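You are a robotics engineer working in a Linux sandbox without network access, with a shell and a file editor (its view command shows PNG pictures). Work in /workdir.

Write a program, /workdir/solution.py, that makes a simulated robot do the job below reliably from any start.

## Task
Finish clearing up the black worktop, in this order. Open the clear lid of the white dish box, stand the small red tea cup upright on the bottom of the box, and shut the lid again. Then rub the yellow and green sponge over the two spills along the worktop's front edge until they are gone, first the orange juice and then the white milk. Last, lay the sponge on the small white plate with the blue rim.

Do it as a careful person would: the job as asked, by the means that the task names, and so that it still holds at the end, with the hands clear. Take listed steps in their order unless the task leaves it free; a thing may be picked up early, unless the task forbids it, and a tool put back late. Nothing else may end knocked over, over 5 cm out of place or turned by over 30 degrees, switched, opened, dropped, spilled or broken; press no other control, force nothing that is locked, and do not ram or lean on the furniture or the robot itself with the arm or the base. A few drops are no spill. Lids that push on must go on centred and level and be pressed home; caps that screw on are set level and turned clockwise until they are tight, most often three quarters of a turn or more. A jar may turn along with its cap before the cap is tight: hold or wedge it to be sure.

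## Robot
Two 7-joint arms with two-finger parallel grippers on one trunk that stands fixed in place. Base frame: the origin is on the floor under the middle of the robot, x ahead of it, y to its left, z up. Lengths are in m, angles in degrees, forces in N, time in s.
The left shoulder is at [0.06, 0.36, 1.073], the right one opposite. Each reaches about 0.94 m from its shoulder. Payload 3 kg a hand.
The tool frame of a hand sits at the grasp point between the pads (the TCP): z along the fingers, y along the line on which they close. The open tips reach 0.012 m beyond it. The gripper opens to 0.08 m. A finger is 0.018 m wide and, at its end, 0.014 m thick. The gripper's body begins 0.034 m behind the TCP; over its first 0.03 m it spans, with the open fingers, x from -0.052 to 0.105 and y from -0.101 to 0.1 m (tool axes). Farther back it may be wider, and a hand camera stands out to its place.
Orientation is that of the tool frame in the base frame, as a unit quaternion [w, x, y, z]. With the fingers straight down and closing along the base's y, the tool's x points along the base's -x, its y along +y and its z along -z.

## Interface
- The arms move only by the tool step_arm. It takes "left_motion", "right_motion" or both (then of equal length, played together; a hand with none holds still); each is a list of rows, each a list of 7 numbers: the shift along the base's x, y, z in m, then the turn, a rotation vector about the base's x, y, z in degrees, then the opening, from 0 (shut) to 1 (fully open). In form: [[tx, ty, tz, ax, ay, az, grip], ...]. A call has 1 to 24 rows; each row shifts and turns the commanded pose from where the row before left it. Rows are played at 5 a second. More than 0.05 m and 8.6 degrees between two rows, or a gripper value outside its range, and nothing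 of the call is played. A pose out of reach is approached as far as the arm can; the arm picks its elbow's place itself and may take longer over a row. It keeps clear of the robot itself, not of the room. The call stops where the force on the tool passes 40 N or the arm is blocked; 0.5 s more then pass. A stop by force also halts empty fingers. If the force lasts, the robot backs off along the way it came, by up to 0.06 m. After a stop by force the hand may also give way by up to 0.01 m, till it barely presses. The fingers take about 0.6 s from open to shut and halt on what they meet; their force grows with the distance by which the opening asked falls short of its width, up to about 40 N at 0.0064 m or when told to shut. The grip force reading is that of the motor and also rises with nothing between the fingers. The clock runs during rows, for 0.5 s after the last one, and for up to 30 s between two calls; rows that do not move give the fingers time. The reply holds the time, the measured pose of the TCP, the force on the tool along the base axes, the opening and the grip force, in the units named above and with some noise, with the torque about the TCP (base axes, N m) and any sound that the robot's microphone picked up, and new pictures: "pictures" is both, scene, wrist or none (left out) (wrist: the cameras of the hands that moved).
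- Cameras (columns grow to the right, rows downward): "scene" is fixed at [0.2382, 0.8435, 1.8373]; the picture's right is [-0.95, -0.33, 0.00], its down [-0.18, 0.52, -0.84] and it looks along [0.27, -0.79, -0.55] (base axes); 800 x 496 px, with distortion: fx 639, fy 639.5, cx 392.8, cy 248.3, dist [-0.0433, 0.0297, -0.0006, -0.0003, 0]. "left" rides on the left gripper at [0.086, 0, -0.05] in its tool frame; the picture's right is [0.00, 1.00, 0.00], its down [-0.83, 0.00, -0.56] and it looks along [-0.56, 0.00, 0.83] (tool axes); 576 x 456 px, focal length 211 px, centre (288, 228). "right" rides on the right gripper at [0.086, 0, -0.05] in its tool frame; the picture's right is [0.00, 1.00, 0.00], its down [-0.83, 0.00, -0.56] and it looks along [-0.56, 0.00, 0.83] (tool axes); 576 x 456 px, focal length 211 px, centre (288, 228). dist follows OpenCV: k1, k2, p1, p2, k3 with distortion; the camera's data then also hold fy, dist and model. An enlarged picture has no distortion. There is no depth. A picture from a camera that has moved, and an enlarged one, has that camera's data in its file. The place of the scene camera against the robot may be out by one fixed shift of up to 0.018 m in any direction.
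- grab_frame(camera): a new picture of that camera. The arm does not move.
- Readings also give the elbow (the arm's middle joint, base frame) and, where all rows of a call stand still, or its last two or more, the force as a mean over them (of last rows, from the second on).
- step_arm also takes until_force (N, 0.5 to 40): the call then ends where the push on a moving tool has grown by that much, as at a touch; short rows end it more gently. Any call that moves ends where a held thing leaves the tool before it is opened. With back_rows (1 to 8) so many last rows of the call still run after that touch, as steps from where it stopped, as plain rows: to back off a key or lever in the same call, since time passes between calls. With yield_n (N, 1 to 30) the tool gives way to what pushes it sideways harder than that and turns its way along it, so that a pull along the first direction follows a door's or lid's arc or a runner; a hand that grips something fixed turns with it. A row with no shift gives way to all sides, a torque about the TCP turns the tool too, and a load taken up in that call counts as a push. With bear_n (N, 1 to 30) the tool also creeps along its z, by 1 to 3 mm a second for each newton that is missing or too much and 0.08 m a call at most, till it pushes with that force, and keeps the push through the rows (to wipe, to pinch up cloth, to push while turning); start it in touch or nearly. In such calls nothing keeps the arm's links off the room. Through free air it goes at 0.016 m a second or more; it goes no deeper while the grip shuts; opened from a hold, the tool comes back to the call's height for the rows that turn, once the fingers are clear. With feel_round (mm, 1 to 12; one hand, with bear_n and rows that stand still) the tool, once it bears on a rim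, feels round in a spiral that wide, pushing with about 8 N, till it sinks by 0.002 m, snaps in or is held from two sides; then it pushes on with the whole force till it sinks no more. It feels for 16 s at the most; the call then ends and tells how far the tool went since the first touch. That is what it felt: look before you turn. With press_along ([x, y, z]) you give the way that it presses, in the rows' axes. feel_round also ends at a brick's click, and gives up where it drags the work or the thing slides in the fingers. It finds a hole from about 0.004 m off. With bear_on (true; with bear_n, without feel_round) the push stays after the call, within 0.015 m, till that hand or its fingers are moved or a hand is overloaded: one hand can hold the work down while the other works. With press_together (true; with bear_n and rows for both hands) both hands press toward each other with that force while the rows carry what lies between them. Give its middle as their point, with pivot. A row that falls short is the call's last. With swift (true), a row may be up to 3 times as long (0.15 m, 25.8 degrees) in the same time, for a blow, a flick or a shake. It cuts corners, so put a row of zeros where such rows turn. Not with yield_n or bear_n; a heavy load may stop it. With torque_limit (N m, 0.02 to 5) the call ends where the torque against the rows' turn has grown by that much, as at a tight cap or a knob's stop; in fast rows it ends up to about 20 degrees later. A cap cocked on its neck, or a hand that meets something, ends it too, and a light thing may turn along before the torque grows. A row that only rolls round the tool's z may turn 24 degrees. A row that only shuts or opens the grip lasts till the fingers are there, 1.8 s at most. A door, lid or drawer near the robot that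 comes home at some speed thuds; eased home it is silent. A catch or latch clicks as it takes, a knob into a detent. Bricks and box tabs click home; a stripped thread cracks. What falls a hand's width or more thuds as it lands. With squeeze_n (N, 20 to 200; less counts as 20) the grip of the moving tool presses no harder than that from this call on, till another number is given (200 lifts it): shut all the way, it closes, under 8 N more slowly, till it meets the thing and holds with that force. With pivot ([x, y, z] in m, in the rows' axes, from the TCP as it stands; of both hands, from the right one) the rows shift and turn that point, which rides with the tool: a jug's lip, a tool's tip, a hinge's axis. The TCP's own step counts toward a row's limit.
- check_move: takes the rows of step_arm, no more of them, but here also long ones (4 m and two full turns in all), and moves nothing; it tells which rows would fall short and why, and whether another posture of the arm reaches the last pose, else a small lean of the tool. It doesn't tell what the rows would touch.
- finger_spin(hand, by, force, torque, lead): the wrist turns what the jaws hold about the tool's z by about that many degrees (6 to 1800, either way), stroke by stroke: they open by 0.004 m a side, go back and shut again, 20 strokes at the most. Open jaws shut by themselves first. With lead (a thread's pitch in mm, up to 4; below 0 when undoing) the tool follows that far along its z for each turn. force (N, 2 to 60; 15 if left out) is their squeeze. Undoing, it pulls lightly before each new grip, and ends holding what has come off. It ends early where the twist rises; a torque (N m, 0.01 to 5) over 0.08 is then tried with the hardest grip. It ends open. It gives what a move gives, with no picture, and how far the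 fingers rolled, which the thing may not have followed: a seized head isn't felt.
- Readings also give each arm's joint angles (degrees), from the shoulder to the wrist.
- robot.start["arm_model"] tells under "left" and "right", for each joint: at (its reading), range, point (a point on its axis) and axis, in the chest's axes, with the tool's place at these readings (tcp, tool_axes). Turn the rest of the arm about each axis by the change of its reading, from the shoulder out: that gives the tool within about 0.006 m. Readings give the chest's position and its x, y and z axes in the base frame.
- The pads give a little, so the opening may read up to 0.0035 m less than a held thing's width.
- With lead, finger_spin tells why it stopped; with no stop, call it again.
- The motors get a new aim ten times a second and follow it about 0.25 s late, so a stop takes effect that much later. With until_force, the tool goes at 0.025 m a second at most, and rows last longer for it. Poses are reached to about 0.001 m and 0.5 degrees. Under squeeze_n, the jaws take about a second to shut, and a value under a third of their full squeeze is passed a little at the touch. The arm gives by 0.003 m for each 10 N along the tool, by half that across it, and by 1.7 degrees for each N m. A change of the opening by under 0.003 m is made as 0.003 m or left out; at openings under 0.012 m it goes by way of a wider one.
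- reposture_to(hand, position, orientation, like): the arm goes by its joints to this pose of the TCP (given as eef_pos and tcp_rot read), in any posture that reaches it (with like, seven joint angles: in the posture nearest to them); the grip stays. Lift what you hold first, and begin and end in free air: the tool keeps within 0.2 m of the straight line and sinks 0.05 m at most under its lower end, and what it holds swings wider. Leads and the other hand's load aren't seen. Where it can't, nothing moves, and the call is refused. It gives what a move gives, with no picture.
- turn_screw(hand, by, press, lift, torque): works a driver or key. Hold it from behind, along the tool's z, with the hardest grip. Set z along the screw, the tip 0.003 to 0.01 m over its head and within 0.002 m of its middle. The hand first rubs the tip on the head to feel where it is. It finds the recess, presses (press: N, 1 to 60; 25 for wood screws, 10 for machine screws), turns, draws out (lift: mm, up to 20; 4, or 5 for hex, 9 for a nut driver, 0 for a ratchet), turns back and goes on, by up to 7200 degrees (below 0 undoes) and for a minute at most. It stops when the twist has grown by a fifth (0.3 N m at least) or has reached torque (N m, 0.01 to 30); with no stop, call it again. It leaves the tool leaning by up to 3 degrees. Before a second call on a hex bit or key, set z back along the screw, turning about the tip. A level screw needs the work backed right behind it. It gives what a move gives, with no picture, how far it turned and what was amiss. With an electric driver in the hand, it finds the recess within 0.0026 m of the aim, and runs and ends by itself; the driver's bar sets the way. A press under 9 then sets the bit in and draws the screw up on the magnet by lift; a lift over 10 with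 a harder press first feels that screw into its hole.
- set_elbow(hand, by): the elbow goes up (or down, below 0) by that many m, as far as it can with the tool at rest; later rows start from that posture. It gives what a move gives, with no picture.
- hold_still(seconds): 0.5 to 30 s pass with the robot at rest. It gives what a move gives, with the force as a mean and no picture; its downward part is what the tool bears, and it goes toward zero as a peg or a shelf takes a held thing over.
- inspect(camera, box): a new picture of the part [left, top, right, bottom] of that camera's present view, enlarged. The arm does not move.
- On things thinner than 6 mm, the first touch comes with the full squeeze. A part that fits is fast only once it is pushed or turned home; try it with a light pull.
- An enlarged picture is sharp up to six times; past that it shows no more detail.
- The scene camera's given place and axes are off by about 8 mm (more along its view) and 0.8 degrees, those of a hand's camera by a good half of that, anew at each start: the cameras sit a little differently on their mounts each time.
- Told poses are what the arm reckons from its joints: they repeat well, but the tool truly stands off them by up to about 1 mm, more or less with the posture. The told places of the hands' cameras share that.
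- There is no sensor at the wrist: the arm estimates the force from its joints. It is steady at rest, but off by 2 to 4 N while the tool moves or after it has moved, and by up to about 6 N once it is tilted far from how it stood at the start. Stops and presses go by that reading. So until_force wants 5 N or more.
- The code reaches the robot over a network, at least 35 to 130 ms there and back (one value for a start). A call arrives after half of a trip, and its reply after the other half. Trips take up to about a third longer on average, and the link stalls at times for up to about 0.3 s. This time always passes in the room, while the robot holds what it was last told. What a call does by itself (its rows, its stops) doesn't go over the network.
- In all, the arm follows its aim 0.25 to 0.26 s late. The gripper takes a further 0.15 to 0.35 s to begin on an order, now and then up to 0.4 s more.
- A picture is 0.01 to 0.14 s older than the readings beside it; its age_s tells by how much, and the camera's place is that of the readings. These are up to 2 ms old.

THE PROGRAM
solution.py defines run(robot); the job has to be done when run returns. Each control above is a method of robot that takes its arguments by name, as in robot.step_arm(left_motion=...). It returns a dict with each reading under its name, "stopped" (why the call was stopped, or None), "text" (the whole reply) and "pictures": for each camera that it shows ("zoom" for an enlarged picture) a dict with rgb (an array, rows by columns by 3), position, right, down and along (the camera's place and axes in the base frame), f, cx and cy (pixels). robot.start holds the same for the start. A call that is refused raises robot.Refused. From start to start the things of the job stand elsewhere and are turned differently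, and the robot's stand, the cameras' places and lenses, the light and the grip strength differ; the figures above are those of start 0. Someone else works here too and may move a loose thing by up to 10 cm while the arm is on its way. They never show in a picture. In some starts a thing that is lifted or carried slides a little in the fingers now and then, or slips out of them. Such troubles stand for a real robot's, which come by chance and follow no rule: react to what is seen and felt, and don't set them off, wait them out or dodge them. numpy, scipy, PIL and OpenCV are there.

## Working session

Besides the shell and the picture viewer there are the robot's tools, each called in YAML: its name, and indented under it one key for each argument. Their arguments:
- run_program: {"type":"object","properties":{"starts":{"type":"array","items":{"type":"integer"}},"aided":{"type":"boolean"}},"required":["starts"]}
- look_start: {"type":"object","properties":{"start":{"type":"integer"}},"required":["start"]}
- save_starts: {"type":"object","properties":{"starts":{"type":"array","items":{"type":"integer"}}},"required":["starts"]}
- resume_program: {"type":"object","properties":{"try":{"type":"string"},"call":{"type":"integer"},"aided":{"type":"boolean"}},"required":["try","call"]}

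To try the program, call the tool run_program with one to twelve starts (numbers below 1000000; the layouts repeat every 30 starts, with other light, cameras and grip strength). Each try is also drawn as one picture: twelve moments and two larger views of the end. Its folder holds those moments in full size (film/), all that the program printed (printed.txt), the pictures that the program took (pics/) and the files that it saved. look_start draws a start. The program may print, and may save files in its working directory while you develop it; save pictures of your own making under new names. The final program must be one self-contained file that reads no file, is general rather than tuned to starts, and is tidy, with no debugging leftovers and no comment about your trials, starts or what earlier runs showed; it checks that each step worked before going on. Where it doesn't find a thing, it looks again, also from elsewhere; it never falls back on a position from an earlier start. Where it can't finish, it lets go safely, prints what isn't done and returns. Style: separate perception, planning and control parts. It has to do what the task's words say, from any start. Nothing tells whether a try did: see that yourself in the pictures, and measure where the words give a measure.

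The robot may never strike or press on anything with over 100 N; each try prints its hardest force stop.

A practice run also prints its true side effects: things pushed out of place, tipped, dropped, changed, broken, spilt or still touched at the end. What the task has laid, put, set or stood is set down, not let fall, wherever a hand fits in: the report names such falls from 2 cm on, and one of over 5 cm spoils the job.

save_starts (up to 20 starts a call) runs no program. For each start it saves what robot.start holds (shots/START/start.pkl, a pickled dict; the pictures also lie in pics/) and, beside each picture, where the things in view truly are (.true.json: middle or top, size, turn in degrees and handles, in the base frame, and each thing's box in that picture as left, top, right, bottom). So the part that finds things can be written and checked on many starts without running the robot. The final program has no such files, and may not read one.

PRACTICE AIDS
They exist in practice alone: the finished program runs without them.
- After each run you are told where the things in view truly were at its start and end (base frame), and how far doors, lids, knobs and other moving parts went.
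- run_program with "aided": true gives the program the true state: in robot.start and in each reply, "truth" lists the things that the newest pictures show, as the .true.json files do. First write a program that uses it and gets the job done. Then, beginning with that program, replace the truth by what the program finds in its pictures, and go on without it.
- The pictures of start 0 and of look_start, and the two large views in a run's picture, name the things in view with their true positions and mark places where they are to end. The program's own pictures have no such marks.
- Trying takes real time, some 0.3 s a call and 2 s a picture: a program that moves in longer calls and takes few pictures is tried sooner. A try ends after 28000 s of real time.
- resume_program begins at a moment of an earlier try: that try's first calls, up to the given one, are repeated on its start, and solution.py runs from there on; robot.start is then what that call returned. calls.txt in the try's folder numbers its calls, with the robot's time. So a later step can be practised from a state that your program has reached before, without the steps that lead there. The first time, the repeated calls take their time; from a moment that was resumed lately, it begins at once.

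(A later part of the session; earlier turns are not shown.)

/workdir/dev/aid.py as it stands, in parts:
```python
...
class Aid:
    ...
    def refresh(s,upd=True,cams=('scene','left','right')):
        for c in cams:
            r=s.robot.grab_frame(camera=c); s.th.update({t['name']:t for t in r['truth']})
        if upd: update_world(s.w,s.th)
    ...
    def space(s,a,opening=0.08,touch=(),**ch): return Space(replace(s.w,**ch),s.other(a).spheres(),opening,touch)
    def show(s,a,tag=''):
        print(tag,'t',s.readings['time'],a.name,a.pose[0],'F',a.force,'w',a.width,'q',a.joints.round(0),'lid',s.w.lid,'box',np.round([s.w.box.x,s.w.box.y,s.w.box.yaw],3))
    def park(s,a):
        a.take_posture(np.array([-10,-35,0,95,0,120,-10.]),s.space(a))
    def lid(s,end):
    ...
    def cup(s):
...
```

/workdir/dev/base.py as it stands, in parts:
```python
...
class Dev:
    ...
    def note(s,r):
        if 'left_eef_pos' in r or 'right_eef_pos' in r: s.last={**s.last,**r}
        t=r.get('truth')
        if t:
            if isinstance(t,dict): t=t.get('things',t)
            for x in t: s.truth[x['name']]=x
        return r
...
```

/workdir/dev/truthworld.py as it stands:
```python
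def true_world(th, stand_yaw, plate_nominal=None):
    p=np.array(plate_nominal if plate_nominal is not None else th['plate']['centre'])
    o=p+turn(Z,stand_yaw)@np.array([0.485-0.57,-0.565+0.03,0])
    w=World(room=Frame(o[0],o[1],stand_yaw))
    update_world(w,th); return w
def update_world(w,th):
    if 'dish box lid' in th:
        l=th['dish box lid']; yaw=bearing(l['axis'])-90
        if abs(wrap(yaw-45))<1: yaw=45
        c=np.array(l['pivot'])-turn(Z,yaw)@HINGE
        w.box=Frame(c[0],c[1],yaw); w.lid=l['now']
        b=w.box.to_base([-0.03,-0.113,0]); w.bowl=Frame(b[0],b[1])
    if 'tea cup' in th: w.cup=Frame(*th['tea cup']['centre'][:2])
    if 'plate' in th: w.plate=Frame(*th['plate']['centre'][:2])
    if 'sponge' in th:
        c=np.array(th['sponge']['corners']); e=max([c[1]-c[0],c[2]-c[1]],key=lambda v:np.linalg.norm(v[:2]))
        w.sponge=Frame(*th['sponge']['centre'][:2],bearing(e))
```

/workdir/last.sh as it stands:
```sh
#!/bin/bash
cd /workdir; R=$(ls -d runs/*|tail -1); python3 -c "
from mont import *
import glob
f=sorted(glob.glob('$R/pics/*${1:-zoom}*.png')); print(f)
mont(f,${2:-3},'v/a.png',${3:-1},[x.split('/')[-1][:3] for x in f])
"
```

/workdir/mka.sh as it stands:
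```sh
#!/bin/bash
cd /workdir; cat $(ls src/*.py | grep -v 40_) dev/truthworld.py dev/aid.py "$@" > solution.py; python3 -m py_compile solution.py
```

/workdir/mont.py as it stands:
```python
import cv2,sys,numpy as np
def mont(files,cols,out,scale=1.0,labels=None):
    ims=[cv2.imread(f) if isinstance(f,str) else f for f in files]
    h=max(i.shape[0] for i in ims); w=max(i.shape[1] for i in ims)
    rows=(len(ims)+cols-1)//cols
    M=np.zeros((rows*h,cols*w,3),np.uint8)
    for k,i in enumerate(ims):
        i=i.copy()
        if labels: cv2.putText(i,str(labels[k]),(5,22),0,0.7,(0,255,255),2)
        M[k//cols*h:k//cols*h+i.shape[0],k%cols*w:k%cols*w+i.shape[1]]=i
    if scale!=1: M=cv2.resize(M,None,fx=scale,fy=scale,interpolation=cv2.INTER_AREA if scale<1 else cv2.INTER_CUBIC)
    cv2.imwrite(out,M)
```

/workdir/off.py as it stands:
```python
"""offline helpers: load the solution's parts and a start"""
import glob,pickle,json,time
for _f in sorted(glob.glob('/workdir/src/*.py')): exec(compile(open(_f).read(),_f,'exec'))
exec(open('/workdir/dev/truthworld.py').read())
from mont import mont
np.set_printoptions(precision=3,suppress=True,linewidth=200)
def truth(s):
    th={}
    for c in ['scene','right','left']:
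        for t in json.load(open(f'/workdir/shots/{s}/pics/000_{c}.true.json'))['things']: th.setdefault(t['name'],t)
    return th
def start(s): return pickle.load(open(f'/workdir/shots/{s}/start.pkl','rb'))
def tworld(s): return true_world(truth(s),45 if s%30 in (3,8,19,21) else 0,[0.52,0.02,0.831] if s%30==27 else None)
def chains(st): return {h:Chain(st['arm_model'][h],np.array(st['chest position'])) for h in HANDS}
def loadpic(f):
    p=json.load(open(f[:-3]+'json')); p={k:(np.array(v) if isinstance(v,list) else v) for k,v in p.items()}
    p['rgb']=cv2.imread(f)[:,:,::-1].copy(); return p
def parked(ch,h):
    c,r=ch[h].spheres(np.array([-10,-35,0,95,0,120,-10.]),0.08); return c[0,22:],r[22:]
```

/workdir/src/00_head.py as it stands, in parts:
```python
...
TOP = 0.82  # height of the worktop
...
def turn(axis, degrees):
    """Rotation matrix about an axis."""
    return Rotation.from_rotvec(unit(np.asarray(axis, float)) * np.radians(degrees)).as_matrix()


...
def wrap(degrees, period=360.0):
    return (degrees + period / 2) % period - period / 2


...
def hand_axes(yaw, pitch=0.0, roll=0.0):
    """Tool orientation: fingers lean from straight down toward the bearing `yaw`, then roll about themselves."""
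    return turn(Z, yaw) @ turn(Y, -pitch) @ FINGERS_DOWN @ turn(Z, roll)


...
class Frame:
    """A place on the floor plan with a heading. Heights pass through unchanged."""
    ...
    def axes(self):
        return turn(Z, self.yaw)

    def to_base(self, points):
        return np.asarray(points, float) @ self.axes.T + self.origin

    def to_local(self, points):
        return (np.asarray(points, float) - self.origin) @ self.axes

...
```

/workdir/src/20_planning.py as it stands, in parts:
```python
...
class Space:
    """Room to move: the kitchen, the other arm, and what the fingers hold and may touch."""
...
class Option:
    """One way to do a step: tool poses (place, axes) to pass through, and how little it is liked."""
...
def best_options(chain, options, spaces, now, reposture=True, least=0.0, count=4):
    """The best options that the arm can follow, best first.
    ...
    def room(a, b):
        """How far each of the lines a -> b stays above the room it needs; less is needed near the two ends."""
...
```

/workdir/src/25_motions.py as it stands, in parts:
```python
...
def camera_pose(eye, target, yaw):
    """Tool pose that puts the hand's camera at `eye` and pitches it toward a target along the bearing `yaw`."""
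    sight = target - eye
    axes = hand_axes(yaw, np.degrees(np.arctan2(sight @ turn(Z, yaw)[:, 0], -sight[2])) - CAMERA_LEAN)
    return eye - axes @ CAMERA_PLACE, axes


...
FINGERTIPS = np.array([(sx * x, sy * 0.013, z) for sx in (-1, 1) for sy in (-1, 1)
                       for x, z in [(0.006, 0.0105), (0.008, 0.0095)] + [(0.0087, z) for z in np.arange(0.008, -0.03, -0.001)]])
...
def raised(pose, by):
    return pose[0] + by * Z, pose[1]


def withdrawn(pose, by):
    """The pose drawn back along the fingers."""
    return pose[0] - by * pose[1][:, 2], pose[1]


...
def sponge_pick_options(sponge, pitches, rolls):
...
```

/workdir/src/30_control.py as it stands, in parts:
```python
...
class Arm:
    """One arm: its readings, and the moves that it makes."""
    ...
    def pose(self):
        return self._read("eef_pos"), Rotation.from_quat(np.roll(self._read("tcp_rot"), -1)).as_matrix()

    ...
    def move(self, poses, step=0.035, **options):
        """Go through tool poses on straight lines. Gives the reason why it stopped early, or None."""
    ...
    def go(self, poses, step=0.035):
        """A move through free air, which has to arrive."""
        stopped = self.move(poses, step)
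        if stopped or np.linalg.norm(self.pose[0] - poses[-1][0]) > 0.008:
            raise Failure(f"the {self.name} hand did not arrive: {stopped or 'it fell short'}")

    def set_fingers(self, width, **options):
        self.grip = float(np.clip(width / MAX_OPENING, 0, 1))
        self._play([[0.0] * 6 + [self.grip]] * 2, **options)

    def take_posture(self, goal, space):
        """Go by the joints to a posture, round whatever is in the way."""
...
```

```bash
cd /workdir && cat > dev/e2.py <<'E'
def press_pose(xy, axes, opening, depth):
    tips=(FINGERTIPS+np.sign(FINGERTIPS[:,1:2])*[0,opening/2,0])@axes.T
    low=tips[tips[:,2]<tips[:,2].min()+0.003].mean(0)
    return np.array([xy[0]-low[0],xy[1]-low[1],TOP+0.031-depth-tips[:,2].min()]),axes
def run(robot):
    s=Aid(robot); s.park(s.idle); w=s.w
    K=lambda x,y,z: w.room.to_base([x-0.485,y+0.565,z])
    best=[]
    goal=Frame(*K(0.72,-0.015,0)[:2],w.room.yaw+50)
    by=wrap(goal.yaw-w.sponge.yaw,180); op=0.024
    for a in s.arms.values():
        opts=[]
        for yaw,pitch,roll in itertools.product(np.arange(-90,91,15),(10,20,30,40,50),(0,180)):
            p0=press_pose(w.sponge.origin,hand_axes(w.room.yaw+yaw,pitch,roll),op,0.008)
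            p1=press_pose(goal.origin,hand_axes(w.room.yaw+yaw+by,pitch,roll),op,0.008)
            opts.append(Option([withdrawn(raised(p0,0.03),0.03),raised(p0,0.02),p0,p1,raised(p1,0.04)],pitch/40,(yaw,pitch,roll)))
        t=_time.time()
        r=best_options(a.chain,opts,[s.space(a,op,('sponge','worktop'))]*3+[s.space(a,op,('sponge','worktop'),sponge=None)]*2,a.joints)
        print(a.name,_time.time()-t,[(o.note,round(o.cost,2),round(o.clearance,3)) for o in r])
        best+=[(o.cost,a,o) for o in r]
    _,a,o=min(best,key=lambda b:b[0])
    if a is s.idle: s.park(s.main)
    a.set_fingers(op)
    a.take_posture(o.posture,s.space(a,op))
    def look(tag):
        s.refresh(cams=(a.name,)); s.show(a,tag); print('   sponge',w.sponge,s.th['sponge']['top_z'])
    look('ready'); a.go(o.poses[:2],0.02); look('over')
    for d in (0.008,0.004,0.0):
        print(a.move([raised(o.poses[2],d)],0.005)); look('press')
    p0,p1=o.poses[2],o.poses[3]
    for t in (0.1,0.3,0.6,1):
        print(a.move([(p0[0]+(p1[0]-p0[0])*t,turn(Z,by*t)@p0[1])],0.015)); look('drag')
    a.go(o.poses[4:],0.02); look('end'); print(goal)
E
./mka.sh dev/e2.py
```

```text
(no output)
```

run_program:
  starts: [12]
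  aided: true

```text
start 12: the program ran to its end; ended at 25 s after 26 calls; force stops 0; side effects: none; picture: runs/011_start12/film.png
truly, at the start (base frame, m): dish box lid middle [0.737, -0.285, 1.081], turned to -0.0 degrees (shut 0.0, open 80.0); tea cup middle [0.499, -0.24, 0.842], turned -90.0 degrees; dish box top [0.74, -0.285, 0.825], turned -90.0 degrees; sponge middle [0.826, 0.015, 0.836]; plate middle [0.52, 0.02, 0.831], turned -90.0 degrees; cooker hood fan switch middle [0.552, 0.195, 1.559], slid to -0.0 (shut 0.0, open 0.014); cooker hood light switch middle [0.552, 0.235, 1.559], slid to -0.0 (shut 0.0, open 0.014)
truly, at the end (base frame, m): dish box lid middle [0.737, -0.285, 1.081], turned to -0.0 degrees (shut 0.0, open 80.0); tea cup middle [0.499, -0.24, 0.842], turned -90.0 degrees; dish box top [0.74, -0.285, 0.825], turned -90.0 degrees; sponge middle [0.672, 0.036, 0.836]; plate middle [0.52, 0.02, 0.831], turned -90.0 degrees; gas hob right knob middle [0.565, 0.335, 0.88], turned to 0.0 degrees (shut 0.0, open 160.0); dish box middle [0.74, -0.285, 0.904], turned -90.0 degrees; noodle bowl middle [0.71, -0.398, 0.864], turned -90.0 degrees
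truly, parts that move: dish box lid turns from 0 (shut) to 80 (open) degrees: -0 at the start, -0 to -0 on the way, -0 at the end; cooker hood fan switch slides from 0 (shut) to 14 (open) mm: -0 at the start, -0 to -0 on the way, -0 at the end; cooker hood light switch slides from 0 (shut) to 14 (open) mm: -0 at the start, -0 to -0 on the way, -0 at the end; gas hob left knob turns from 0 (shut) to 160 (open) degrees: 0 at the start, 0 to 0 on the way, 0 at the end; gas hob right knob turns from 0 (shut) to 160 (open) degrees: 0 at the start, 0 to 0 on the way, 0 at the end
0), 1.66, 0.017), ((np.int64(-60), 20, 0), 1.66, 0.016), ((np.int64(-60), 20, 0), 1.72, 0.014), ((np.int64(-45), 20, 0), 2.8, 0.005)]
right 0.20368194580078125 [((np.int64(-30), 50, 180), 4.64, 0.003), ((np.int64(-30), 40, 180), 4.93, 0.001), ((np.int64(-30), 50, 180), 5.21, 0.003), ((np.int64(-30), 40, 180), 5.95, 0.001)]
ready t 13.0 left [0.8231 0.0205 0.9129] F [-0.4 -0.2 -0.6] w 0.0239 q [ 36.  61. -26.  55.  42.  56. -55.] lid -0.0 box [ 0.74  -0.285  0.   ]
   sponge Frame(x=0.826, y=0.015, yaw=-145.95406264339834) 0.852
over t 14.4 left [0.8279 0.0111 0.8751] F [-0.6  0.   0.5] w 0.0239 q [ 35.  67. -25.  50.  42.  54. -54.] lid -0.0 box [ 0.74  -0.285  0.   ]
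   sponge Frame(x=0.826, y=0.015, yaw=-145.95406264339834) 0.852
None
press t 15.7 left [0.8282 0.0108 0.8646] F [-1.1  1.2  1.9] w 0.0239 q [ 35.  68. -25.  50.  42.  54. -54.] lid -0.0 box [ 0.74  -0.285  0.   ]
   sponge Frame(x=0.826, y=0.015, yaw=-145.95406264339834) 0.852
None
press t 16.7 left [0.8284 0.0105 0.8621] F [-1.2  2.1  3.1] w 0.0239 q [ 34.  68. -24.  49.  42.  53. -54.] lid -0.0 box [ 0.74  -0.285  0.   ]
   sponge Frame(x=0.826, y=0.015, yaw=-145.95406264339834) 0.852
None
press t 17.7 left [0.8287 0.0106 0.86  ] F [-1.8  2.   5.8] w 0.0239 q [ 34.  68. -24.  49.  42.  53. -54.] lid -0.0 box [ 0.74  -0.285  0.   ]
   sponge Frame(x=0.826, y=0.015, yaw=-145.95406264339834) 0.852
None
drag t 19.0 left [0.8145 0.0137 0.8599] F [4.5 1.3 5.4] w 0.0239 q [ 37.  63. -24.  59.  43.  49. -55.] lid -0.0 box [ 0.74  -0.285  0.   ]
   sponge Frame(x=0.816, y=0.017, yaw=-145.2651404602137) 0.854
None
drag t 20.4 left [0.7844 0.0172 0.8599] F [ 3.5 -0.3  5.5] w 0.0239 q [ 41.  56. -25.  73.  44.  42. -56.] lid -0.0 box [ 0.74  -0.285  0.   ]
   sponge Frame(x=0.786, y=0.021, yaw=-142.5073466669497) 0.854
None
drag t 21.9 left [0.7374 0.0244 0.8596] F [4.8 1.3 7.2] w 0.0239 q [ 48.  48. -27.  89.  48.  35. -55.] lid -0.0 box [ 0.74  -0.285  0.   ]
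   sponge Frame(x=0.738, y=0.027, yaw=-137.68377515946898) 0.854
None
drag t 23.7 left [0.6759 0.0327 0.8591] F [5.5 0.7 8. ] w 0.0239 q [ 55.  40. -28. 105.  50.  26. -52.] lid -0.0 box [ 0.74  -0.285  0.   ]
   sponge Frame(x=0.677, y=0.036, yaw=-131.8939729043836) 0.854
end t 25.1 left [0.6731 0.0319 0.8948] F [ 0.8  0.6 -0.1] w 0.0239 q [ 58.  36. -32. 106.  47.  30. -49.] lid -0.0 box [ 0.74  -0.285  0.   ]
   sponge Frame(x=0.672, y=0.036, yaw=-129.55966796899452) 0.852
Frame(x=np.float64(0.67), y=np.float64(0.03500000000000003), yaw=50)
```

```bash
cd /workdir && cat > t3.py <<'E'
from off import *
now=np.array([-10,-35,0,95,0,120,-10.])
for s in (0,11,5,12,2,1,13,3):
    w=tworld(s); st=start(s); ch=chains(st); h='left' if w.room.yaw else 'right'; oth=parked(ch,'right' if h=='left' else 'left')
    K=lambda x,y,z=0: w.room.to_base([x-0.485,y+0.565,z])
    print('== start',s,'robot',w.room.to_local(np.zeros(3))[:2]+[0.485,-0.565],w.room.yaw)
    w2=replace(w,cup=None,sponge=None)
    sp=Space(w2,oth,0.04,('worktop',))
    for name,y in (('juice',-0.40),('milk',-0.18)):
        opts=[]
        for yaw,pitch in itertools.product((-30,-15,0,15,30),(6,10,14,18,24)):
            R=hand_axes(w.room.yaw+yaw,pitch)
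            opts.append(Option([(K(x,y+dy,z),R) for x,dy,z in ((0.535,-0.05,0.9),(0.535,-0.05,0.84),(0.535,0.04,0.84),(0.575,0.04,0.84),(0.575,-0.05,0.84))],0,(yaw,pitch)))
        r=best_options(ch[h],opts,[sp]*5,now,count=1000)
        d={}
        for o in r: d.setdefault(o.note,o)
        print(name,{k:round(o.cost,1) for k,o in list(d.items())[:14]})
    for x in (0.70,0.73):
      for y in (0.0,-0.015,-0.03):
        row=[]
        for yaw in range(-75,91,15):
            f=Frame(*K(x,y)[:2],w.room.yaw+yaw)
            r=best_options(ch[h],sponge_pick_options(f,(10,14,18),(0,)),[Space(replace(w2,sponge=f),oth,0.08,('sponge','worktop'))]*5,now,count=1)
            row.append('%4.1f%s'%(r[0].cost,'*' if abs(wrap(f.yaw+r[0].note[0]-w.room.yaw))>100 else ' ') if r else '  -  ')
        print(x,'%6.3f'%y,' '.join(row))
E
time python3 t3.py
```

```text
== start 0 robot [0. 0.] 0
juice {(0, 14): 0.6, (-15, 14): 0.6, (0, 10): 0.6, (-15, 18): 0.6, (0, 18): 0.6, (15, 14): 0.6, (-15, 10): 0.7, (15, 10): 0.7, (15, 18): 0.7, (-15, 24): 0.8, (-30, 18): 0.9, (0, 24): 0.9, (15, 24): 0.9, (30, 24): 1.0}
milk {(30, 10): 3.3, (30, 14): 3.4, (30, 18): 3.5, (-30, 10): 3.5, (-30, 14): 3.6, (30, 24): 3.7, (-30, 18): 3.8, (-30, 24): 4.1}
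0.7  0.000  4.7   3.3   2.1   3.9    -     -     -    4.1*  2.2   2.9*   -    6.4 
0.7 -0.015   -    3.2   1.6   2.4    -     -     -    2.9*  1.8*  3.5*   -     -  
0.7 -0.030   -    2.6   1.9    -     -     -     -     -    2.7*  4.5*   -     -  
0.73  0.000  1.9   1.3   2.1   3.9    -     -     -     -    2.2    -     -     -  
0.73 -0.015  1.8   1.3   1.1   2.2    -     -     -    3.9*  2.1*   -     -    3.4 
0.73 -0.030  1.7   1.2   1.9    -     -     -     -     -    3.9*   -     -    3.3 
== start 11 robot [ 0.   -0.05] 0
juice {(0, 14): 0.5, (0, 18): 0.6, (0, 10): 0.6, (-15, 14): 0.6, (15, 14): 0.6, (-15, 18): 0.7, (15, 10): 0.7, (-15, 10): 0.7, (15, 18): 0.7, (0, 24): 0.8, (30, 24): 1.0, (-30, 18): 1.0, (-15, 24): 1.0, (15, 24): 1.0}
milk {(30, 10): 3.3, (30, 14): 3.4, (30, 18): 3.4, (30, 24): 3.5, (-30, 10): 3.5, (-30, 14): 3.7, (-30, 18): 3.9, (-30, 24): 4.1}
0.7  0.000  5.2   3.4   2.2   3.9    -     -     -    6.0*  2.3   3.1*   -     -  
0.7 -0.015   -    3.3   1.7   2.5    -     -     -    3.8*  1.9*  3.6*   -     -  
0.7 -0.030   -    2.7   2.0    -     -     -     -     -    3.8*  4.6*   -     -  
0.73  0.000  2.5   1.4   2.2   3.9    -     -     -     -    2.3    -     -     -  
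0.73 -0.015  2.3   1.4   1.3   2.2    -     -     -     -     -     -     -     -  
0.73 -0.030  2.1   1.3   2.0    -     -     -     -     -     -     -     -     -  
== start 5 robot [0.05 0.  ] 0
juice {(-15, 14): 0.6, (0, 14): 0.6, (0, 10): 0.6, (-15, 18): 0.6, (-15, 10): 0.7, (15, 14): 0.7, (15, 10): 0.7, (0, 18): 0.8, (15, 18): 0.8, (30, 24): 1.0, (-30, 18): 1.1, (30, 18): 1.1, (30, 14): 1.3, (-30, 14): 1.6}
milk {(30, 10): 3.4, (30, 14): 3.4, (-30, 10): 3.5, (30, 18): 3.6, (-30, 14): 3.8, (-30, 24): 3.9, (-30, 18): 4.0, (30, 24): 4.4}
0.7  0.000  4.8   3.3   2.2   3.9    -     -     -    4.1*  2.2   2.3*   -    6.2 
0.7 -0.015   -    3.2   1.7   2.5    -     -     -    2.2*  1.6*  3.0*   -     -  
0.7 -0.030   -    2.6   1.9    -     -     -     -     -    2.2*  3.9*   -     -  
0.73  0.000  1.9   1.3   2.2   3.8    -     -     -    4.1*  2.3   2.6*   -    3.9 
0.73 -0.015  1.8   1.3   1.3   2.2    -     -     -    2.3*  1.7*  2.7*   -    3.3 
0.73 -0.030  1.7   1.3   1.9    -     -     -     -     -    2.4*  2.9*   -    3.2 
== start 12 robot [ 0.05 -0.05] 0
juice {(0, 14): 0.5, (0, 10): 0.6, (-15, 14): 0.6, (15, 14): 0.7, (-15, 10): 0.7, (15, 10): 0.7, (0, 18): 0.7, (15, 18): 0.8, (-15, 18): 0.8, (30, 24): 1.0, (30, 18): 1.1, (-30, 18): 1.2, (30, 14): 1.3, (-30, 24): 1.6}
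milk {(30, 10): 3.3, (30, 14): 3.4, (30, 18): 3.5, (-30, 10): 3.6, (30, 24): 3.7, (-30, 14): 3.8, (-30, 24): 4.0, (-30, 18): 4.1}
0.7  0.000  5.2   3.4   2.3   3.9    -     -     -    4.1*  2.3   2.2*   -     -  
0.7 -0.015   -    3.3   1.8   2.5    -     -     -    2.3*  1.6*  2.8*   -     -  
0.7 -0.030   -    2.7   2.0    -     -     -     -     -    2.2*  3.8*   -     -  
0.73  0.000  2.4   1.4   2.3   3.9    -     -     -    4.2*  2.5   2.6*   -     -  
0.73 -0.015  2.3   1.4   1.3   2.2    -     -     -    3.1*  1.7*  2.7*   -     -  
0.73 -0.030  2.1   1.3   2.0    -     -     -     -     -    2.6*  2.9*   -     -  
== start 2 robot [0.1 0. ] 0
juice {(15, 10): 1.0, (15, 14): 1.0, (-15, 10): 1.0, (0, 10): 1.2, (15, 18): 1.2, (30, 18): 1.3, (30, 14): 1.4, (0, 14): 1.5, (30, 24): 1.8, (-15, 14): 1.9, (30, 10): 2.0, (-30, 14): 2.1, (-30, 18): 2.2, (0, 6): 2.3}
milk {(30, 10): 3.4, (30, 14): 3.7, (-30, 10): 3.7, (-30, 18): 3.8, (30, 18): 4.1, (-30, 14): 4.1, (-30, 24): 4.1}
0.7  0.000  4.9   3.4   2.3   3.9    -     -     -    4.0*  2.2   1.9*  4.3*  6.2 
0.7 -0.015   -    3.4   1.8   2.7    -     -     -    2.2*  1.4*  2.5*  5.8*   -  
0.7 -0.030   -    2.8   2.1    -     -     -     -     -    2.0*  3.5*   -     -  
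0.73  0.000  2.0   1.4   2.3   3.9    -     -     -    4.0*  2.4   2.1*   -    3.8 
0.73 -0.015  1.9   1.4   1.2   2.3    -     -     -    2.2*  1.6*  2.3*   -    3.4 
0.73 -0.030  1.8   1.3   2.0    -     -     -     -     -    2.3*  2.7*   -    3.2 
== start 1 robot [ 0.1  -0.05] 0
juice {(15, 10): 1.2, (0, 10): 1.2, (-15, 10): 1.3, (15, 14): 1.4, (30, 18): 1.4, (-15, 14): 1.6, (30, 14): 1.6, (30, 24): 2.1, (30, 10): 2.2, (-30, 14): 2.2, (0, 6): 2.3, (15, 6): 2.4, (-15, 6): 2.5, (15, 18): 2.5}
milk {(30, 10): 3.4, (30, 14): 3.4, (30, 18): 3.6, (-30, 10): 3.8, (-30, 24): 3.8, (-30, 18): 3.9, (-30, 14): 4.2}
0.7  0.000  5.3   3.5   2.3   3.9    -     -     -    4.0*  2.4*  1.8*  4.2*   -  
0.7 -0.015   -    3.4   1.8   2.7    -     -     -    2.2*  1.5*  2.5*  5.5*   -  
0.7 -0.030   -    2.8   2.1    -     -     -     -     -    2.0*  3.4*   -     -  
0.73  0.000  2.4   1.5   2.3   3.9    -     -     -    4.1*  2.3   2.2*   -     -  
0.73 -0.015  2.3   1.4   1.3   2.3    -     -     -    2.3*  1.6*  2.5*   -     -  
0.73 -0.030  2.1   1.4   2.0    -     -     -     -     -    2.2*  2.7*   -     -  
== start 13 robot [ 0.15 -0.05] 0
juice {}
milk {(-30, 10): 4.0, (-30, 14): 4.0, (-30, 18): 4.2, (30, 10): 4.3, (-30, 24): 4.4, (30, 14): 5.2}
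0.7  0.000  5.1   3.6   2.4   4.0    -     -     -    4.0*  2.3*  1.5*  3.6*   -  
0.7 -0.015   -    3.5   1.9   2.7    -     -     -    2.2*  1.4*  2.2*  4.9*   -  
0.7 -0.030   -    2.9   2.2    -     -     -     -     -    2.0*  3.2*   -     -  
0.73  0.000  2.5   1.6   2.4   3.9    -     -     -    4.0*  2.3*  2.1*  3.4*   -  
0.73 -0.015  2.4   1.5   1.3   2.5    -     -     -    2.2*  1.4*  2.3*  3.7*  3.7 
0.73 -0.030  2.3   1.5   2.2    -     -     -     -     -    2.0*  2.6*  3.8*  3.7 
== start 3 robot [ 0.   -0.05] 45
juice {(-15, 14): 1.1, (0, 14): 1.1, (-15, 24): 1.1, (-15, 18): 1.1, (0, 24): 1.1, (15, 14): 1.1, (0, 18): 1.1, (15, 18): 1.1, (-30, 24): 1.2, (15, 24): 1.2, (-30, 18): 1.2, (0, 10): 1.5, (-15, 10): 1.5, (15, 10): 1.5}
milk {(-30, 14): 3.7, (-30, 10): 3.7, (30, 10): 4.3, (-30, 18): 4.3, (30, 14): 4.4, (30, 18): 4.5, (30, 24): 4.7, (-30, 24): 5.0}
0.7  0.000  3.8   2.9   1.9   3.6    -     -     -    3.9*  2.1*  1.1*  2.0*  3.4 
0.7 -0.015   -    2.8   1.4   2.4    -     -     -    2.1*  1.1*  1.6*  3.2*   -  
0.7 -0.030   -    2.2   1.7    -     -     -     -     -    1.8*  2.5*   -     -  
0.73  0.000  1.0   0.9   1.9   3.6    -     -     -    3.9*  2.1*  1.1*  1.0*  1.0 
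0.73 -0.015  1.0   0.9   0.9   1.9    -     -     -    2.1*  1.1*  1.0*  1.0*  1.0 
0.73 -0.030  0.9   0.9   1.7    -     -     -     -     -    1.8*  1.0*  1.0*  1.0 
real	0m16.834s
user	0m19.140s
sys	0m0.510s
```

```bash
cd /workdir && cat > dev/e3.py <<'E'
def run(robot):
    s=Aid(robot); s.park(s.idle); a=s.main; w=s.w
    K=lambda x,y,z: w.room.to_base([x-0.485,y+0.565,z])
    s.lid(76); s.cup(); s.lid(0); w.cup=None
    a.set_fingers(0.08)
    o=best_options(a.chain,sponge_pick_options(w.sponge,(14,),(0,)),[s.space(a,0.08,('sponge','worktop'),cup=None)]*5,a.joints,least=-0.003)[0]
    print(o.note,o.posture.round(),o.clearance)
    a.take_posture(o.posture,s.space(a,cup=None)); s.refresh(cams=('right',)); print(s.th['sponge'])
    a.go(o.poses[:3],0.02); s.show(a,'at')
    for wd in (0.05,0.045,0.04,0.035):
        a.set_fingers(wd); print(wd,a.width,s.readings['right_gripper_force'])
    s.refresh(cams=('right',)); print(s.th['sponge'])
    a.go(o.poses[3:],0.02); s.show(a,'lifted'); s.refresh(cams=('right',)); print(s.th['sponge'])
    R=hand_axes(0,14)
    p=best_options(a.chain,[Option([(K(0.54,-0.40,0.93),R),(K(0.54,-0.40,0.84),R)])],[s.space(a,0.04,('worktop',),sponge=None,cup=None)]*2,a.joints)[0]
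    a.take_posture(p.posture,s.space(a,0.04,sponge=None,cup=None)); s.show(a,'over')
    L=s.idle
    ol=best_options(L.chain,[Option([camera_pose(K(x,y,z),K(0.55,-0.35,0.82),yaw)]) for x,y,z,yaw in itertools.product((0.45,0.5),(0.0,0.05),(1.05,1.15),(-60,-80))],[s.space(L)],L.joints)
    L.take_posture(ol[0].posture,s.space(L)); print('watching',s.readings['time'])
    s.refresh()
E
./mka.sh dev/e3.py
```

```text
(no output)
```

run_program:
  starts: [10]
  aided: true

```text
start 10: the program ran to its end; ended at 104 s after 87 calls; force stops 0; side effects: sponge is still touched; picture: runs/012_start10/film.png
truly, at the start (base frame, m): dish box lid middle [0.787, -0.335, 1.081], turned to -0.0 degrees (shut 0.0, open 80.0); tea cup middle [0.515, -0.28, 0.842], turned -81.0 degrees; dish box top [0.79, -0.335, 0.825], turned -90.0 degrees; sponge middle [0.767, -0.033, 0.836]; plate middle [0.57, -0.03, 0.831], turned -90.0 degrees; cooker hood fan switch middle [0.602, 0.145, 1.559], slid to -0.0 (shut 0.0, open 0.014); cooker hood light switch middle [0.602, 0.185, 1.559], slid to -0.0 (shut 0.0, open 0.014)
truly, at the end (base frame, m): dish box lid middle [0.794, -0.336, 1.081], turned to -0.0 degrees (shut 0.0, open 80.0); tea cup middle [0.817, -0.247, 0.847], turned -66.0 degrees; dish box top [0.797, -0.336, 0.825], turned -90.0 degrees; sponge middle [0.539, -0.4, 0.926]; plate middle [0.57, -0.03, 0.831], turned -90.0 degrees; noodle bowl middle [0.767, -0.449, 0.864], turned -90.0 degrees; dish box middle [0.797, -0.336, 0.904], turned -90.0 degrees
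truly, parts that move: dish box lid turns from 0 (shut) to 80 (open) degrees: -0 at the start, -0 to 75 on the way, -0 at the end; cooker hood fan switch slides from 0 (shut) to 14 (open) mm: -0 at the start, -0 to -0 on the way, -0 at the end; cooker hood light switch slides from 0 (shut) to 14 (open) mm: -0 at the start, -0 to -0 on the way, -0 at the end; dish cupboard door turns from 0 (shut) to 88 (open) degrees: 0 at the start, 0 to 0 on the way, 0 at the end; bowl cupboard door turns from 0 (shut) to 92 (open) degrees: 0 at the start, 0 to 0 on the way, 0 at the end; gas hob right knob turns from 0 (shut) to 160 (open) degrees: 0 at the start, 0 to 0 on the way, 0 at the end
47], 'size': [0.06, 0.06, 0.045], 'yaw': -66.0, 'tilt': 0, 'foot_top_z': [0.825, 0.87]}
{'name': 'tea cup', 'centre': [0.817, -0.247, 0.847], 'size': [0.06, 0.06, 0.045], 'yaw': -66.0, 'tilt': 0, 'foot_top_z': [0.825, 0.87]}
lid plan ((0, 42), (0, 56), 0.0) [ 30.  27. -39.  70.  25.  34. -11.] 0.005255987972021103 2.464831536888504
ready t 59.2 right [ 0.8651 -0.336   1.3457] F [-2.9  0.5  0. ] w 0.0 q [ 30.  27. -38.  70.  25.  34. -11.] lid 75.0 box [ 0.797 -0.336  0.   ]
None
arc t 62.8 right [ 0.8382 -0.3358  1.2919] F [1.  2.7 2.1] w 0.0 q [ 35.  20. -39.  86.  22.  25. -11.] lid 63.7 box [ 0.797 -0.336  0.   ]
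None
arc t 65.3 right [ 0.7503 -0.3362  1.242 ] F [1.  1.7 0.7] w 0.0 q [ 48.   2. -46. 112.  -1.  16.   3.] lid 46.0 box [ 0.797 -0.336  0.   ]
None
arc t 67.8 right [ 0.6841 -0.3358  1.1734] F [-1.1 -0.4  0.6] w 0.0 q [ 46.  -8. -46. 129. -28.  11.  24.] lid 28.5 box [ 0.797 -0.336  0.   ]
None
arc t 70.4 right [ 0.6406 -0.3359  1.0883] F [ 0.5  0.6 -0.2] w 0.0 q [ 37.  -7. -40. 139. -41.   2.  36.] lid 10.9 box [ 0.797 -0.336  0.   ]
None
arc t 72.3 right [ 0.6275 -0.3362  1.0287] F [-0.5 -0.1  8.3] w 0.0 q [ 31.   0. -38. 140. -57.  -5.  52.] lid -0.0 box [ 0.797 -0.336  0.   ]
done t 73.8 right [ 0.587  -0.3357  1.0781] F [ 0.3 -0.1 -0.9] w 0.0 q [ 31. -16. -35. 147. -54.   6.  45.] lid -0.0 box [ 0.797 -0.336  0.   ]
predicted [ 35. -16. -39. 147. -55.   7.  45.]
(180, 14, 0) [34. 50. -9. 68. -8. 58. 77.] 0.0064158038496971125
{'name': 'sponge', 'centre': [0.767, -0.033, 0.836], 'corners': [[0.82, -0.043, 0.823], [0.756, 0.02, 0.837], [0.714, -0.023, 0.823], [0.778, -0.086, 0.823]], 'top_z': 0.852}
at t 85.8 right [ 0.7675 -0.0333  0.8397] F [-1.7  0.6  0.4] w 0.08 q [33. 57. -9. 66. -7. 53. 77.] lid -0.0 box [ 0.797 -0.336  0.   ]
0.05 0.0432 6.1
0.045 0.0445 5.5
0.04 0.04 7.2
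0.035 0.0362 8.1
{'name': 'sponge', 'centre': [0.766, -0.034, 0.837], 'corners': [[0.818, -0.041, 0.824], [0.757, 0.018, 0.849], [0.714, -0.027, 0.824], [0.775, -0.085, 0.824]], 'top_z': 0.853}
lifted t 92.8 right [ 0.7623 -0.0281  0.9093] F [-1.1  0.6 -1.7] w 0.0371 q [34. 51. -9. 68. -7. 58. 76.] lid -0.0 box [ 0.797 -0.336  0.   ]
{'name': 'sponge', 'centre': [0.761, -0.029, 0.905], 'corners': [[0.813, -0.036, 0.893], [0.752, 0.023, 0.917], [0.709, -0.02, 0.917], [0.77, -0.08, 0.893]], 'top_z': 0.922}
over t 100.3 right [ 0.54   -0.3999  0.9299] F [-1.7  0.9 -1.4] w 0.0371 q [ 11.  -2. -16. 150.   2.  18.  -6.] lid -0.0 box [ 0.797 -0.336  0.   ]
watching 103.8
```

```bash
cd /workdir && tail -5 runs/012_start10/calls.txt && cat > dev/e4.py <<'E'
def project(pic,P):
    d=np.atleast_2d(P)-pic['position']; z=d@pic['along']
    return np.stack([pic['cx']+pic['f']*(d@pic['right'])/z,pic['cy']+pic['f']*(d@pic['down'])/z],-1)
def run(robot):
    rd=dict(robot.start); a=Arm(robot,'right',rd); a.grip=0.035/0.08
    K=lambda x,y,z: np.array([x,y,z])
    R=hand_axes(0,14)
    pic=robot.grab_frame(camera='left')['pictures']['left']; u,v=project(pic,K(0.55,-0.38,0.82))[0]
    def look(tag):
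        r=robot.inspect(camera='left',box=[int(u-50),int(v-40),int(u+50),int(v+40)]); r2=robot.grab_frame(camera='right')
        print(tag,rd['time'],a.pose[0],a.force,a.width,rd['right_gripper_force'],[(t['centre'],t['top_z']) for t in r2['truth'] if t['name']=='sponge'])
    look('before')
    a.go([(K(0.55,-0.40,0.85),R)])
    print(a.move([(K(0.55,-0.40,0.825),R)],0.004,until_force=5)); look('touch')
    z=a.aim[0][2]
    up=lambda: a.go([(K(0.53,-0.40,0.93),R)])
    up(); look('after touch')
    a.go([(K(0.55,-0.40,z),R)])
    print(a.move([(K(0.55,-0.43,z),R)],0.01)); look('stroke')
    up(); look('after stroke')
    a.go([(K(0.55,-0.40,z),R)])
    print(a.move([(K(0.55,y,z),R) for y in (-0.43,-0.37,-0.43,-0.37)],0.015)); look('strokes')
    up(); look('after strokes')
    a.go([(K(0.55,-0.40,z),R)])
    print(a.move([(K(0.55,y,z),R) for y in (-0.44,-0.36,-0.44,-0.36)],0.015,bear_n=6)); look('strokes'); a.aim=a.pose
    up(); look('after strokes')
E
./mka.sh dev/e4.py
```

```text
83 102.5 s reposture_to
84 103.8 s reposture_to
85 104.1 s grab_frame
86 104.2 s grab_frame
87 104.3 s grab_frame
```

resume_program:
  try: "012_start10"
  call: 87
  aided: true

```text
start 10: the program ran to its end; ended at 128 s after 31 calls; force stops 0; side effects: sponge is still touched; picture: runs/013_start10/film.png
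truly, at the start (base frame, m): dish box lid middle [0.787, -0.335, 1.081], turned to -0.0 degrees (shut 0.0, open 80.0); tea cup middle [0.515, -0.28, 0.842], turned -81.0 degrees; dish box top [0.79, -0.335, 0.825], turned -90.0 degrees; sponge middle [0.767, -0.033, 0.836]; plate middle [0.57, -0.03, 0.831], turned -90.0 degrees; cooker hood fan switch middle [0.602, 0.145, 1.559], slid to -0.0 (shut 0.0, open 0.014); cooker hood light switch middle [0.602, 0.185, 1.559], slid to -0.0 (shut 0.0, open 0.014)
truly, at the end (base frame, m): dish box lid middle [0.794, -0.336, 1.081], turned to -0.0 degrees (shut 0.0, open 80.0); tea cup middle [0.817, -0.247, 0.847], turned -66.0 degrees; dish box top [0.797, -0.336, 0.825], turned -90.0 degrees; sponge middle [0.529, -0.399, 0.924]; plate middle [0.57, -0.03, 0.831], turned -90.0 degrees; noodle bowl middle [0.767, -0.449, 0.864], turned -90.0 degrees; dish box middle [0.797, -0.336, 0.904], turned -90.0 degrees
truly, parts that move: dish box lid turns from 0 (shut) to 80 (open) degrees: -0 at the start, -0 to 75 on the way, -0 at the end; cooker hood fan switch slides from 0 (shut) to 14 (open) mm: -0 at the start, -0 to -0 on the way, -0 at the end; cooker hood light switch slides from 0 (shut) to 14 (open) mm: -0 at the start, -0 to -0 on the way, -0 at the end; dish cupboard door turns from 0 (shut) to 88 (open) degrees: 0 at the start, 0 to 0 on the way, 0 at the end; bowl cupboard door turns from 0 (shut) to 92 (open) degrees: 0 at the start, 0 to 0 on the way, 0 at the end; gas hob right knob turns from 0 (shut) to 160 (open) degrees: 0 at the start, 0 to 0 on the way, 0 at the end
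before 104.3 [ 0.5405 -0.3995  0.9304] [-1.2  0.5 -1.1] 0.0371 8.2 [([0.539, -0.4, 0.926], 0.943)]
stopped in row 5 (right hand): the force on the tool changed by as much as was asked; the commanded pose now lies on the row's line, as far along as the tool got
touch 107.6 [ 0.5503 -0.4002  0.8387] [-0.7  0.4  0.7] 0.0371 8.1 [([0.549, -0.401, 0.836], 0.853)]
after touch 109.2 [ 0.5289 -0.4006  0.9296] [-1.3  0.4 -1.3] 0.0371 7.6 [([0.528, -0.401, 0.926], 0.942)]
None
stroke 111.9 [ 0.5493 -0.4296  0.839 ] [-0.9  1.9  0. ] 0.0371 8.1 [([0.548, -0.43, 0.837], 0.853)]
after stroke 113.4 [ 0.5294 -0.3999  0.9287] [-0.6  0.6 -1.3] 0.0371 7.8 [([0.528, -0.4, 0.926], 0.942)]
None
strokes 118.2 [ 0.549  -0.3699  0.8385] [-0.5 -0.5  0.9] 0.0371 7.7 [([0.548, -0.371, 0.837], 0.853)]
after strokes 119.6 [ 0.5291 -0.3995  0.9294] [-0.9  0.4 -1.7] 0.0371 8.0 [([0.528, -0.4, 0.926], 0.942)]
None
strokes 126.1 [ 0.5505 -0.3614  0.8357] [-0.8 -4.6  6.5] 0.0374 8.7 [([0.55, -0.363, 0.836], 0.854)]
after strokes 127.5 [ 0.5291 -0.3989  0.927 ] [ 0.1 -1.  -0.6] 0.0371 8.1 [([0.529, -0.4, 0.924], 0.941)]
```

```bash
cd /workdir && ./last.sh zoom 3 1 && python3 -c "
import cv2; print(cv2.imread('v/a.png').shape)"
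```

```text
['runs/013_start10/pics/108_zoom.png', 'runs/013_start10/pics/112_zoom.png', 'runs/013_start10/pics/116_zoom.png', 'runs/013_start10/pics/120_zoom.png', 'runs/013_start10/pics/123_zoom.png', 'runs/013_start10/pics/128_zoom.png', 'runs/013_start10/pics/131_zoom.png', 'runs/013_start10/pics/136_zoom.png', 'runs/013_start10/pics/139_zoom.png']
(1368, 1728, 3)
```

View /workdir/v/a.png

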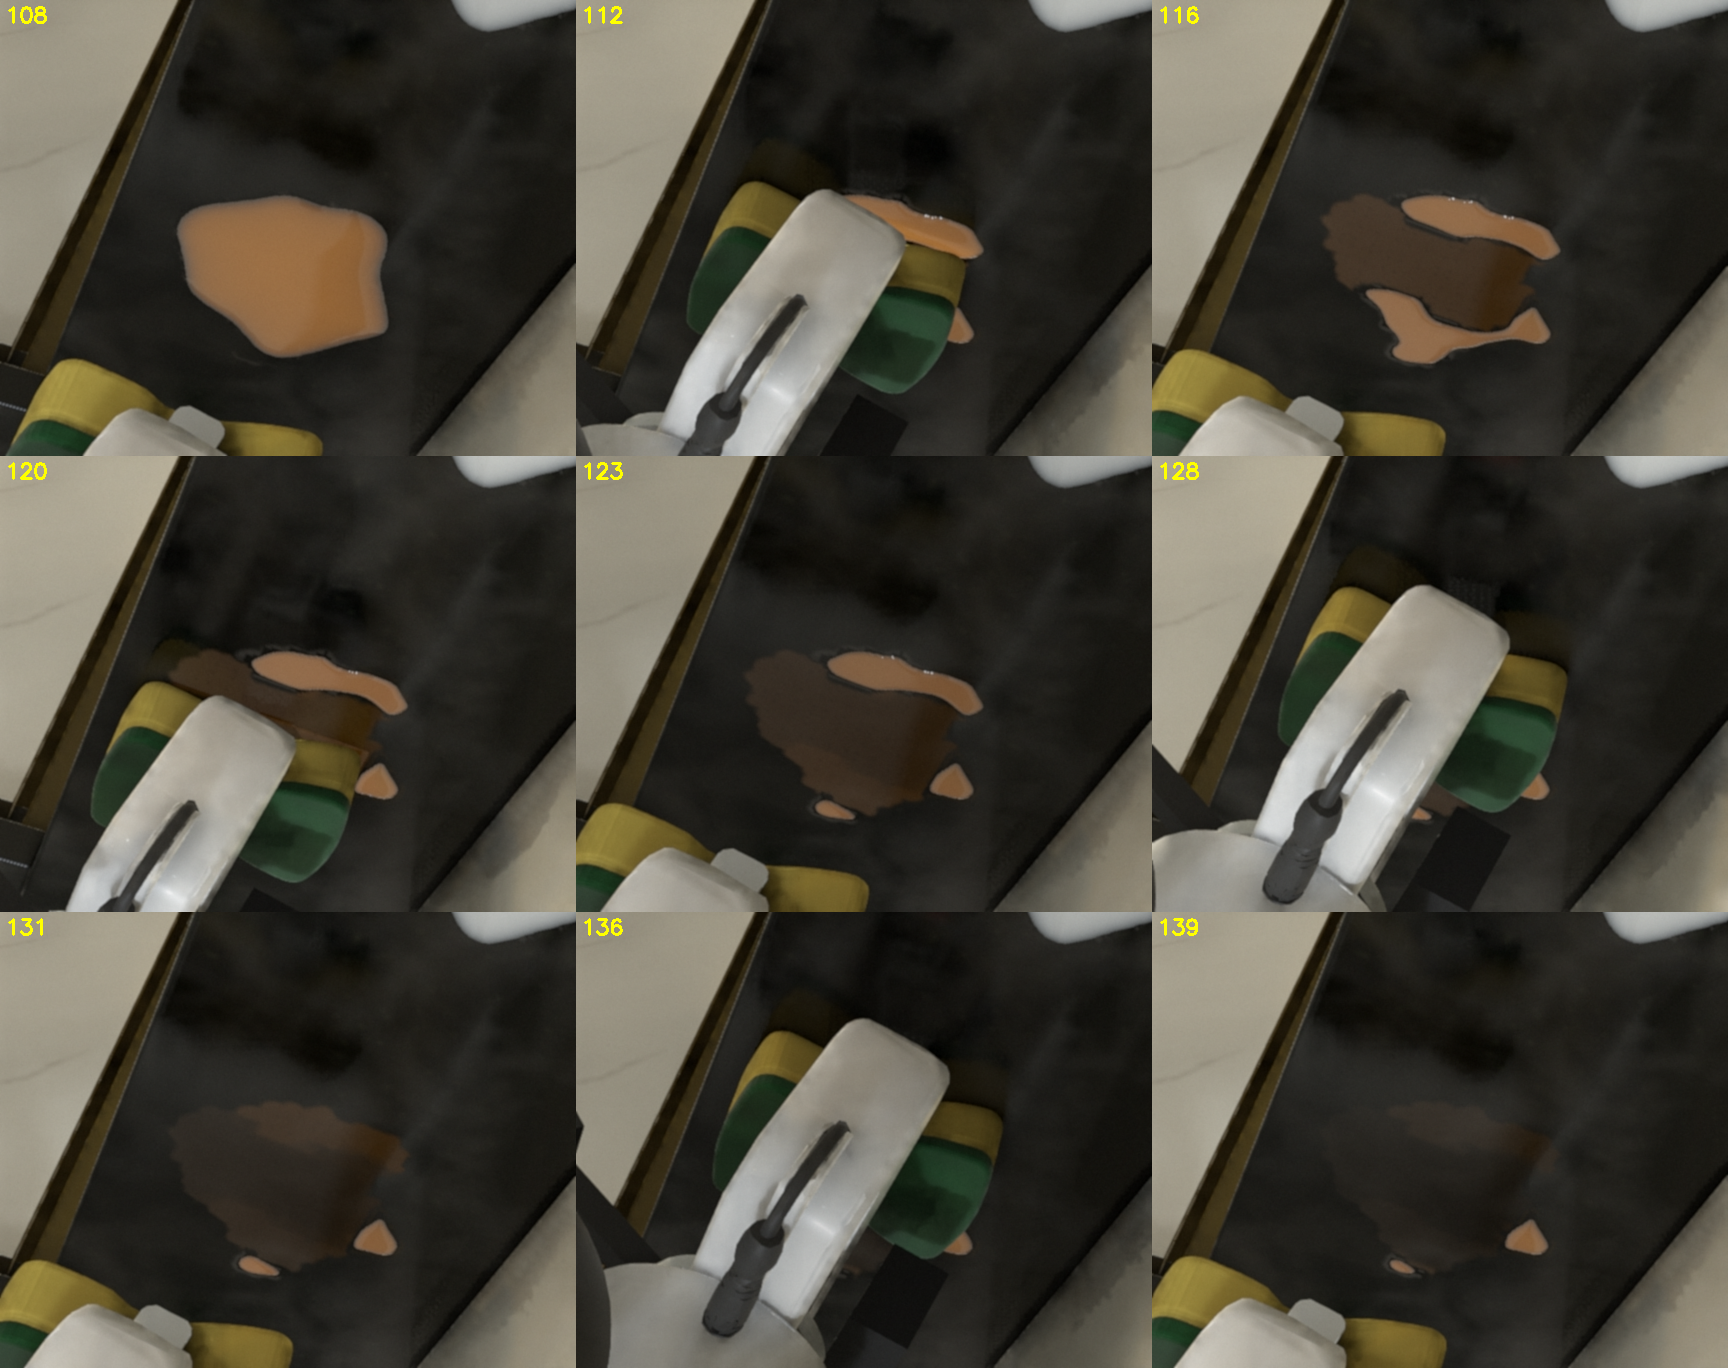

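```bash
cd /workdir && cat > dev/e4.py <<'E'
def project(pic,P):
    d=np.atleast_2d(P)-pic['position']; z=d@pic['along']
    return np.stack([pic['cx']+pic['f']*(d@pic['right'])/z,pic['cy']+pic['f']*(d@pic['down'])/z],-1)
def run(robot):
    rd=dict(robot.start); a=Arm(robot,'right',rd); a.grip=0.035/0.08
    K=lambda x,y,z: np.array([x,y,z])
    R=hand_axes(0,14)
    pic=robot.grab_frame(camera='left')['pictures']['left']; u,v=project(pic,K(0.55,-0.27,0.82))[0]
    def look(tag):
        r=robot.inspect(camera='left',box=[int(u-100),int(v-80),int(u+100),int(v+80)]); r2=robot.grab_frame(camera='right')
        print(tag,rd['time'],a.pose[0],a.force,a.width,rd['right_gripper_force'],[(t['centre'],t['top_z']) for t in r2['truth'] if t['name']=='sponge'])
    z=0.838
    up=lambda: a.go([raised(a.aim,0.03),(K(0.52,-0.50,0.95),R)])
    a.go([(K(0.55,-0.40,0.9),R),(K(0.55,-0.40,z),R)],0.02); up(); look('dab')
    robot.hold_still(seconds=10); look('10 s')
    robot.hold_still(seconds=20); look('30 s')
    for y0,y1 in ((-0.44,-0.35),(-0.21,-0.155)):
        a.go([(K(0.535,y0,0.9),R),(K(0.535,y0,z),R)],0.02)
        print(a.move([(K(x,y,z),R) for x,y in ((0.535,y1),(0.535,y0),(0.535,y1),(0.57,y1),(0.57,y0),(0.57,y1),(0.57,y0))],0.03,bear_n=6)); a.aim=a.pose; print(a.pose[0],a.force)
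        up(); look('wiped')
    robot.hold_still(seconds=20); look('20 s')
    a.go([(K(0.53,-0.2,0.93),R),(K(0.56,-0.03,0.92),R)]); look('over plate')
    a.go([(K(0.57,-0.03,0.86),R)],0.02)
    print(a.move([(K(0.57,-0.03,0.835),R)],0.004,until_force=5)); look('touch')
    a.set_fingers(0.075); a.go([raised(a.aim,0.08)],0.02); look('released')
E
./mka.sh dev/e4.py
```

```text
(no output)
```

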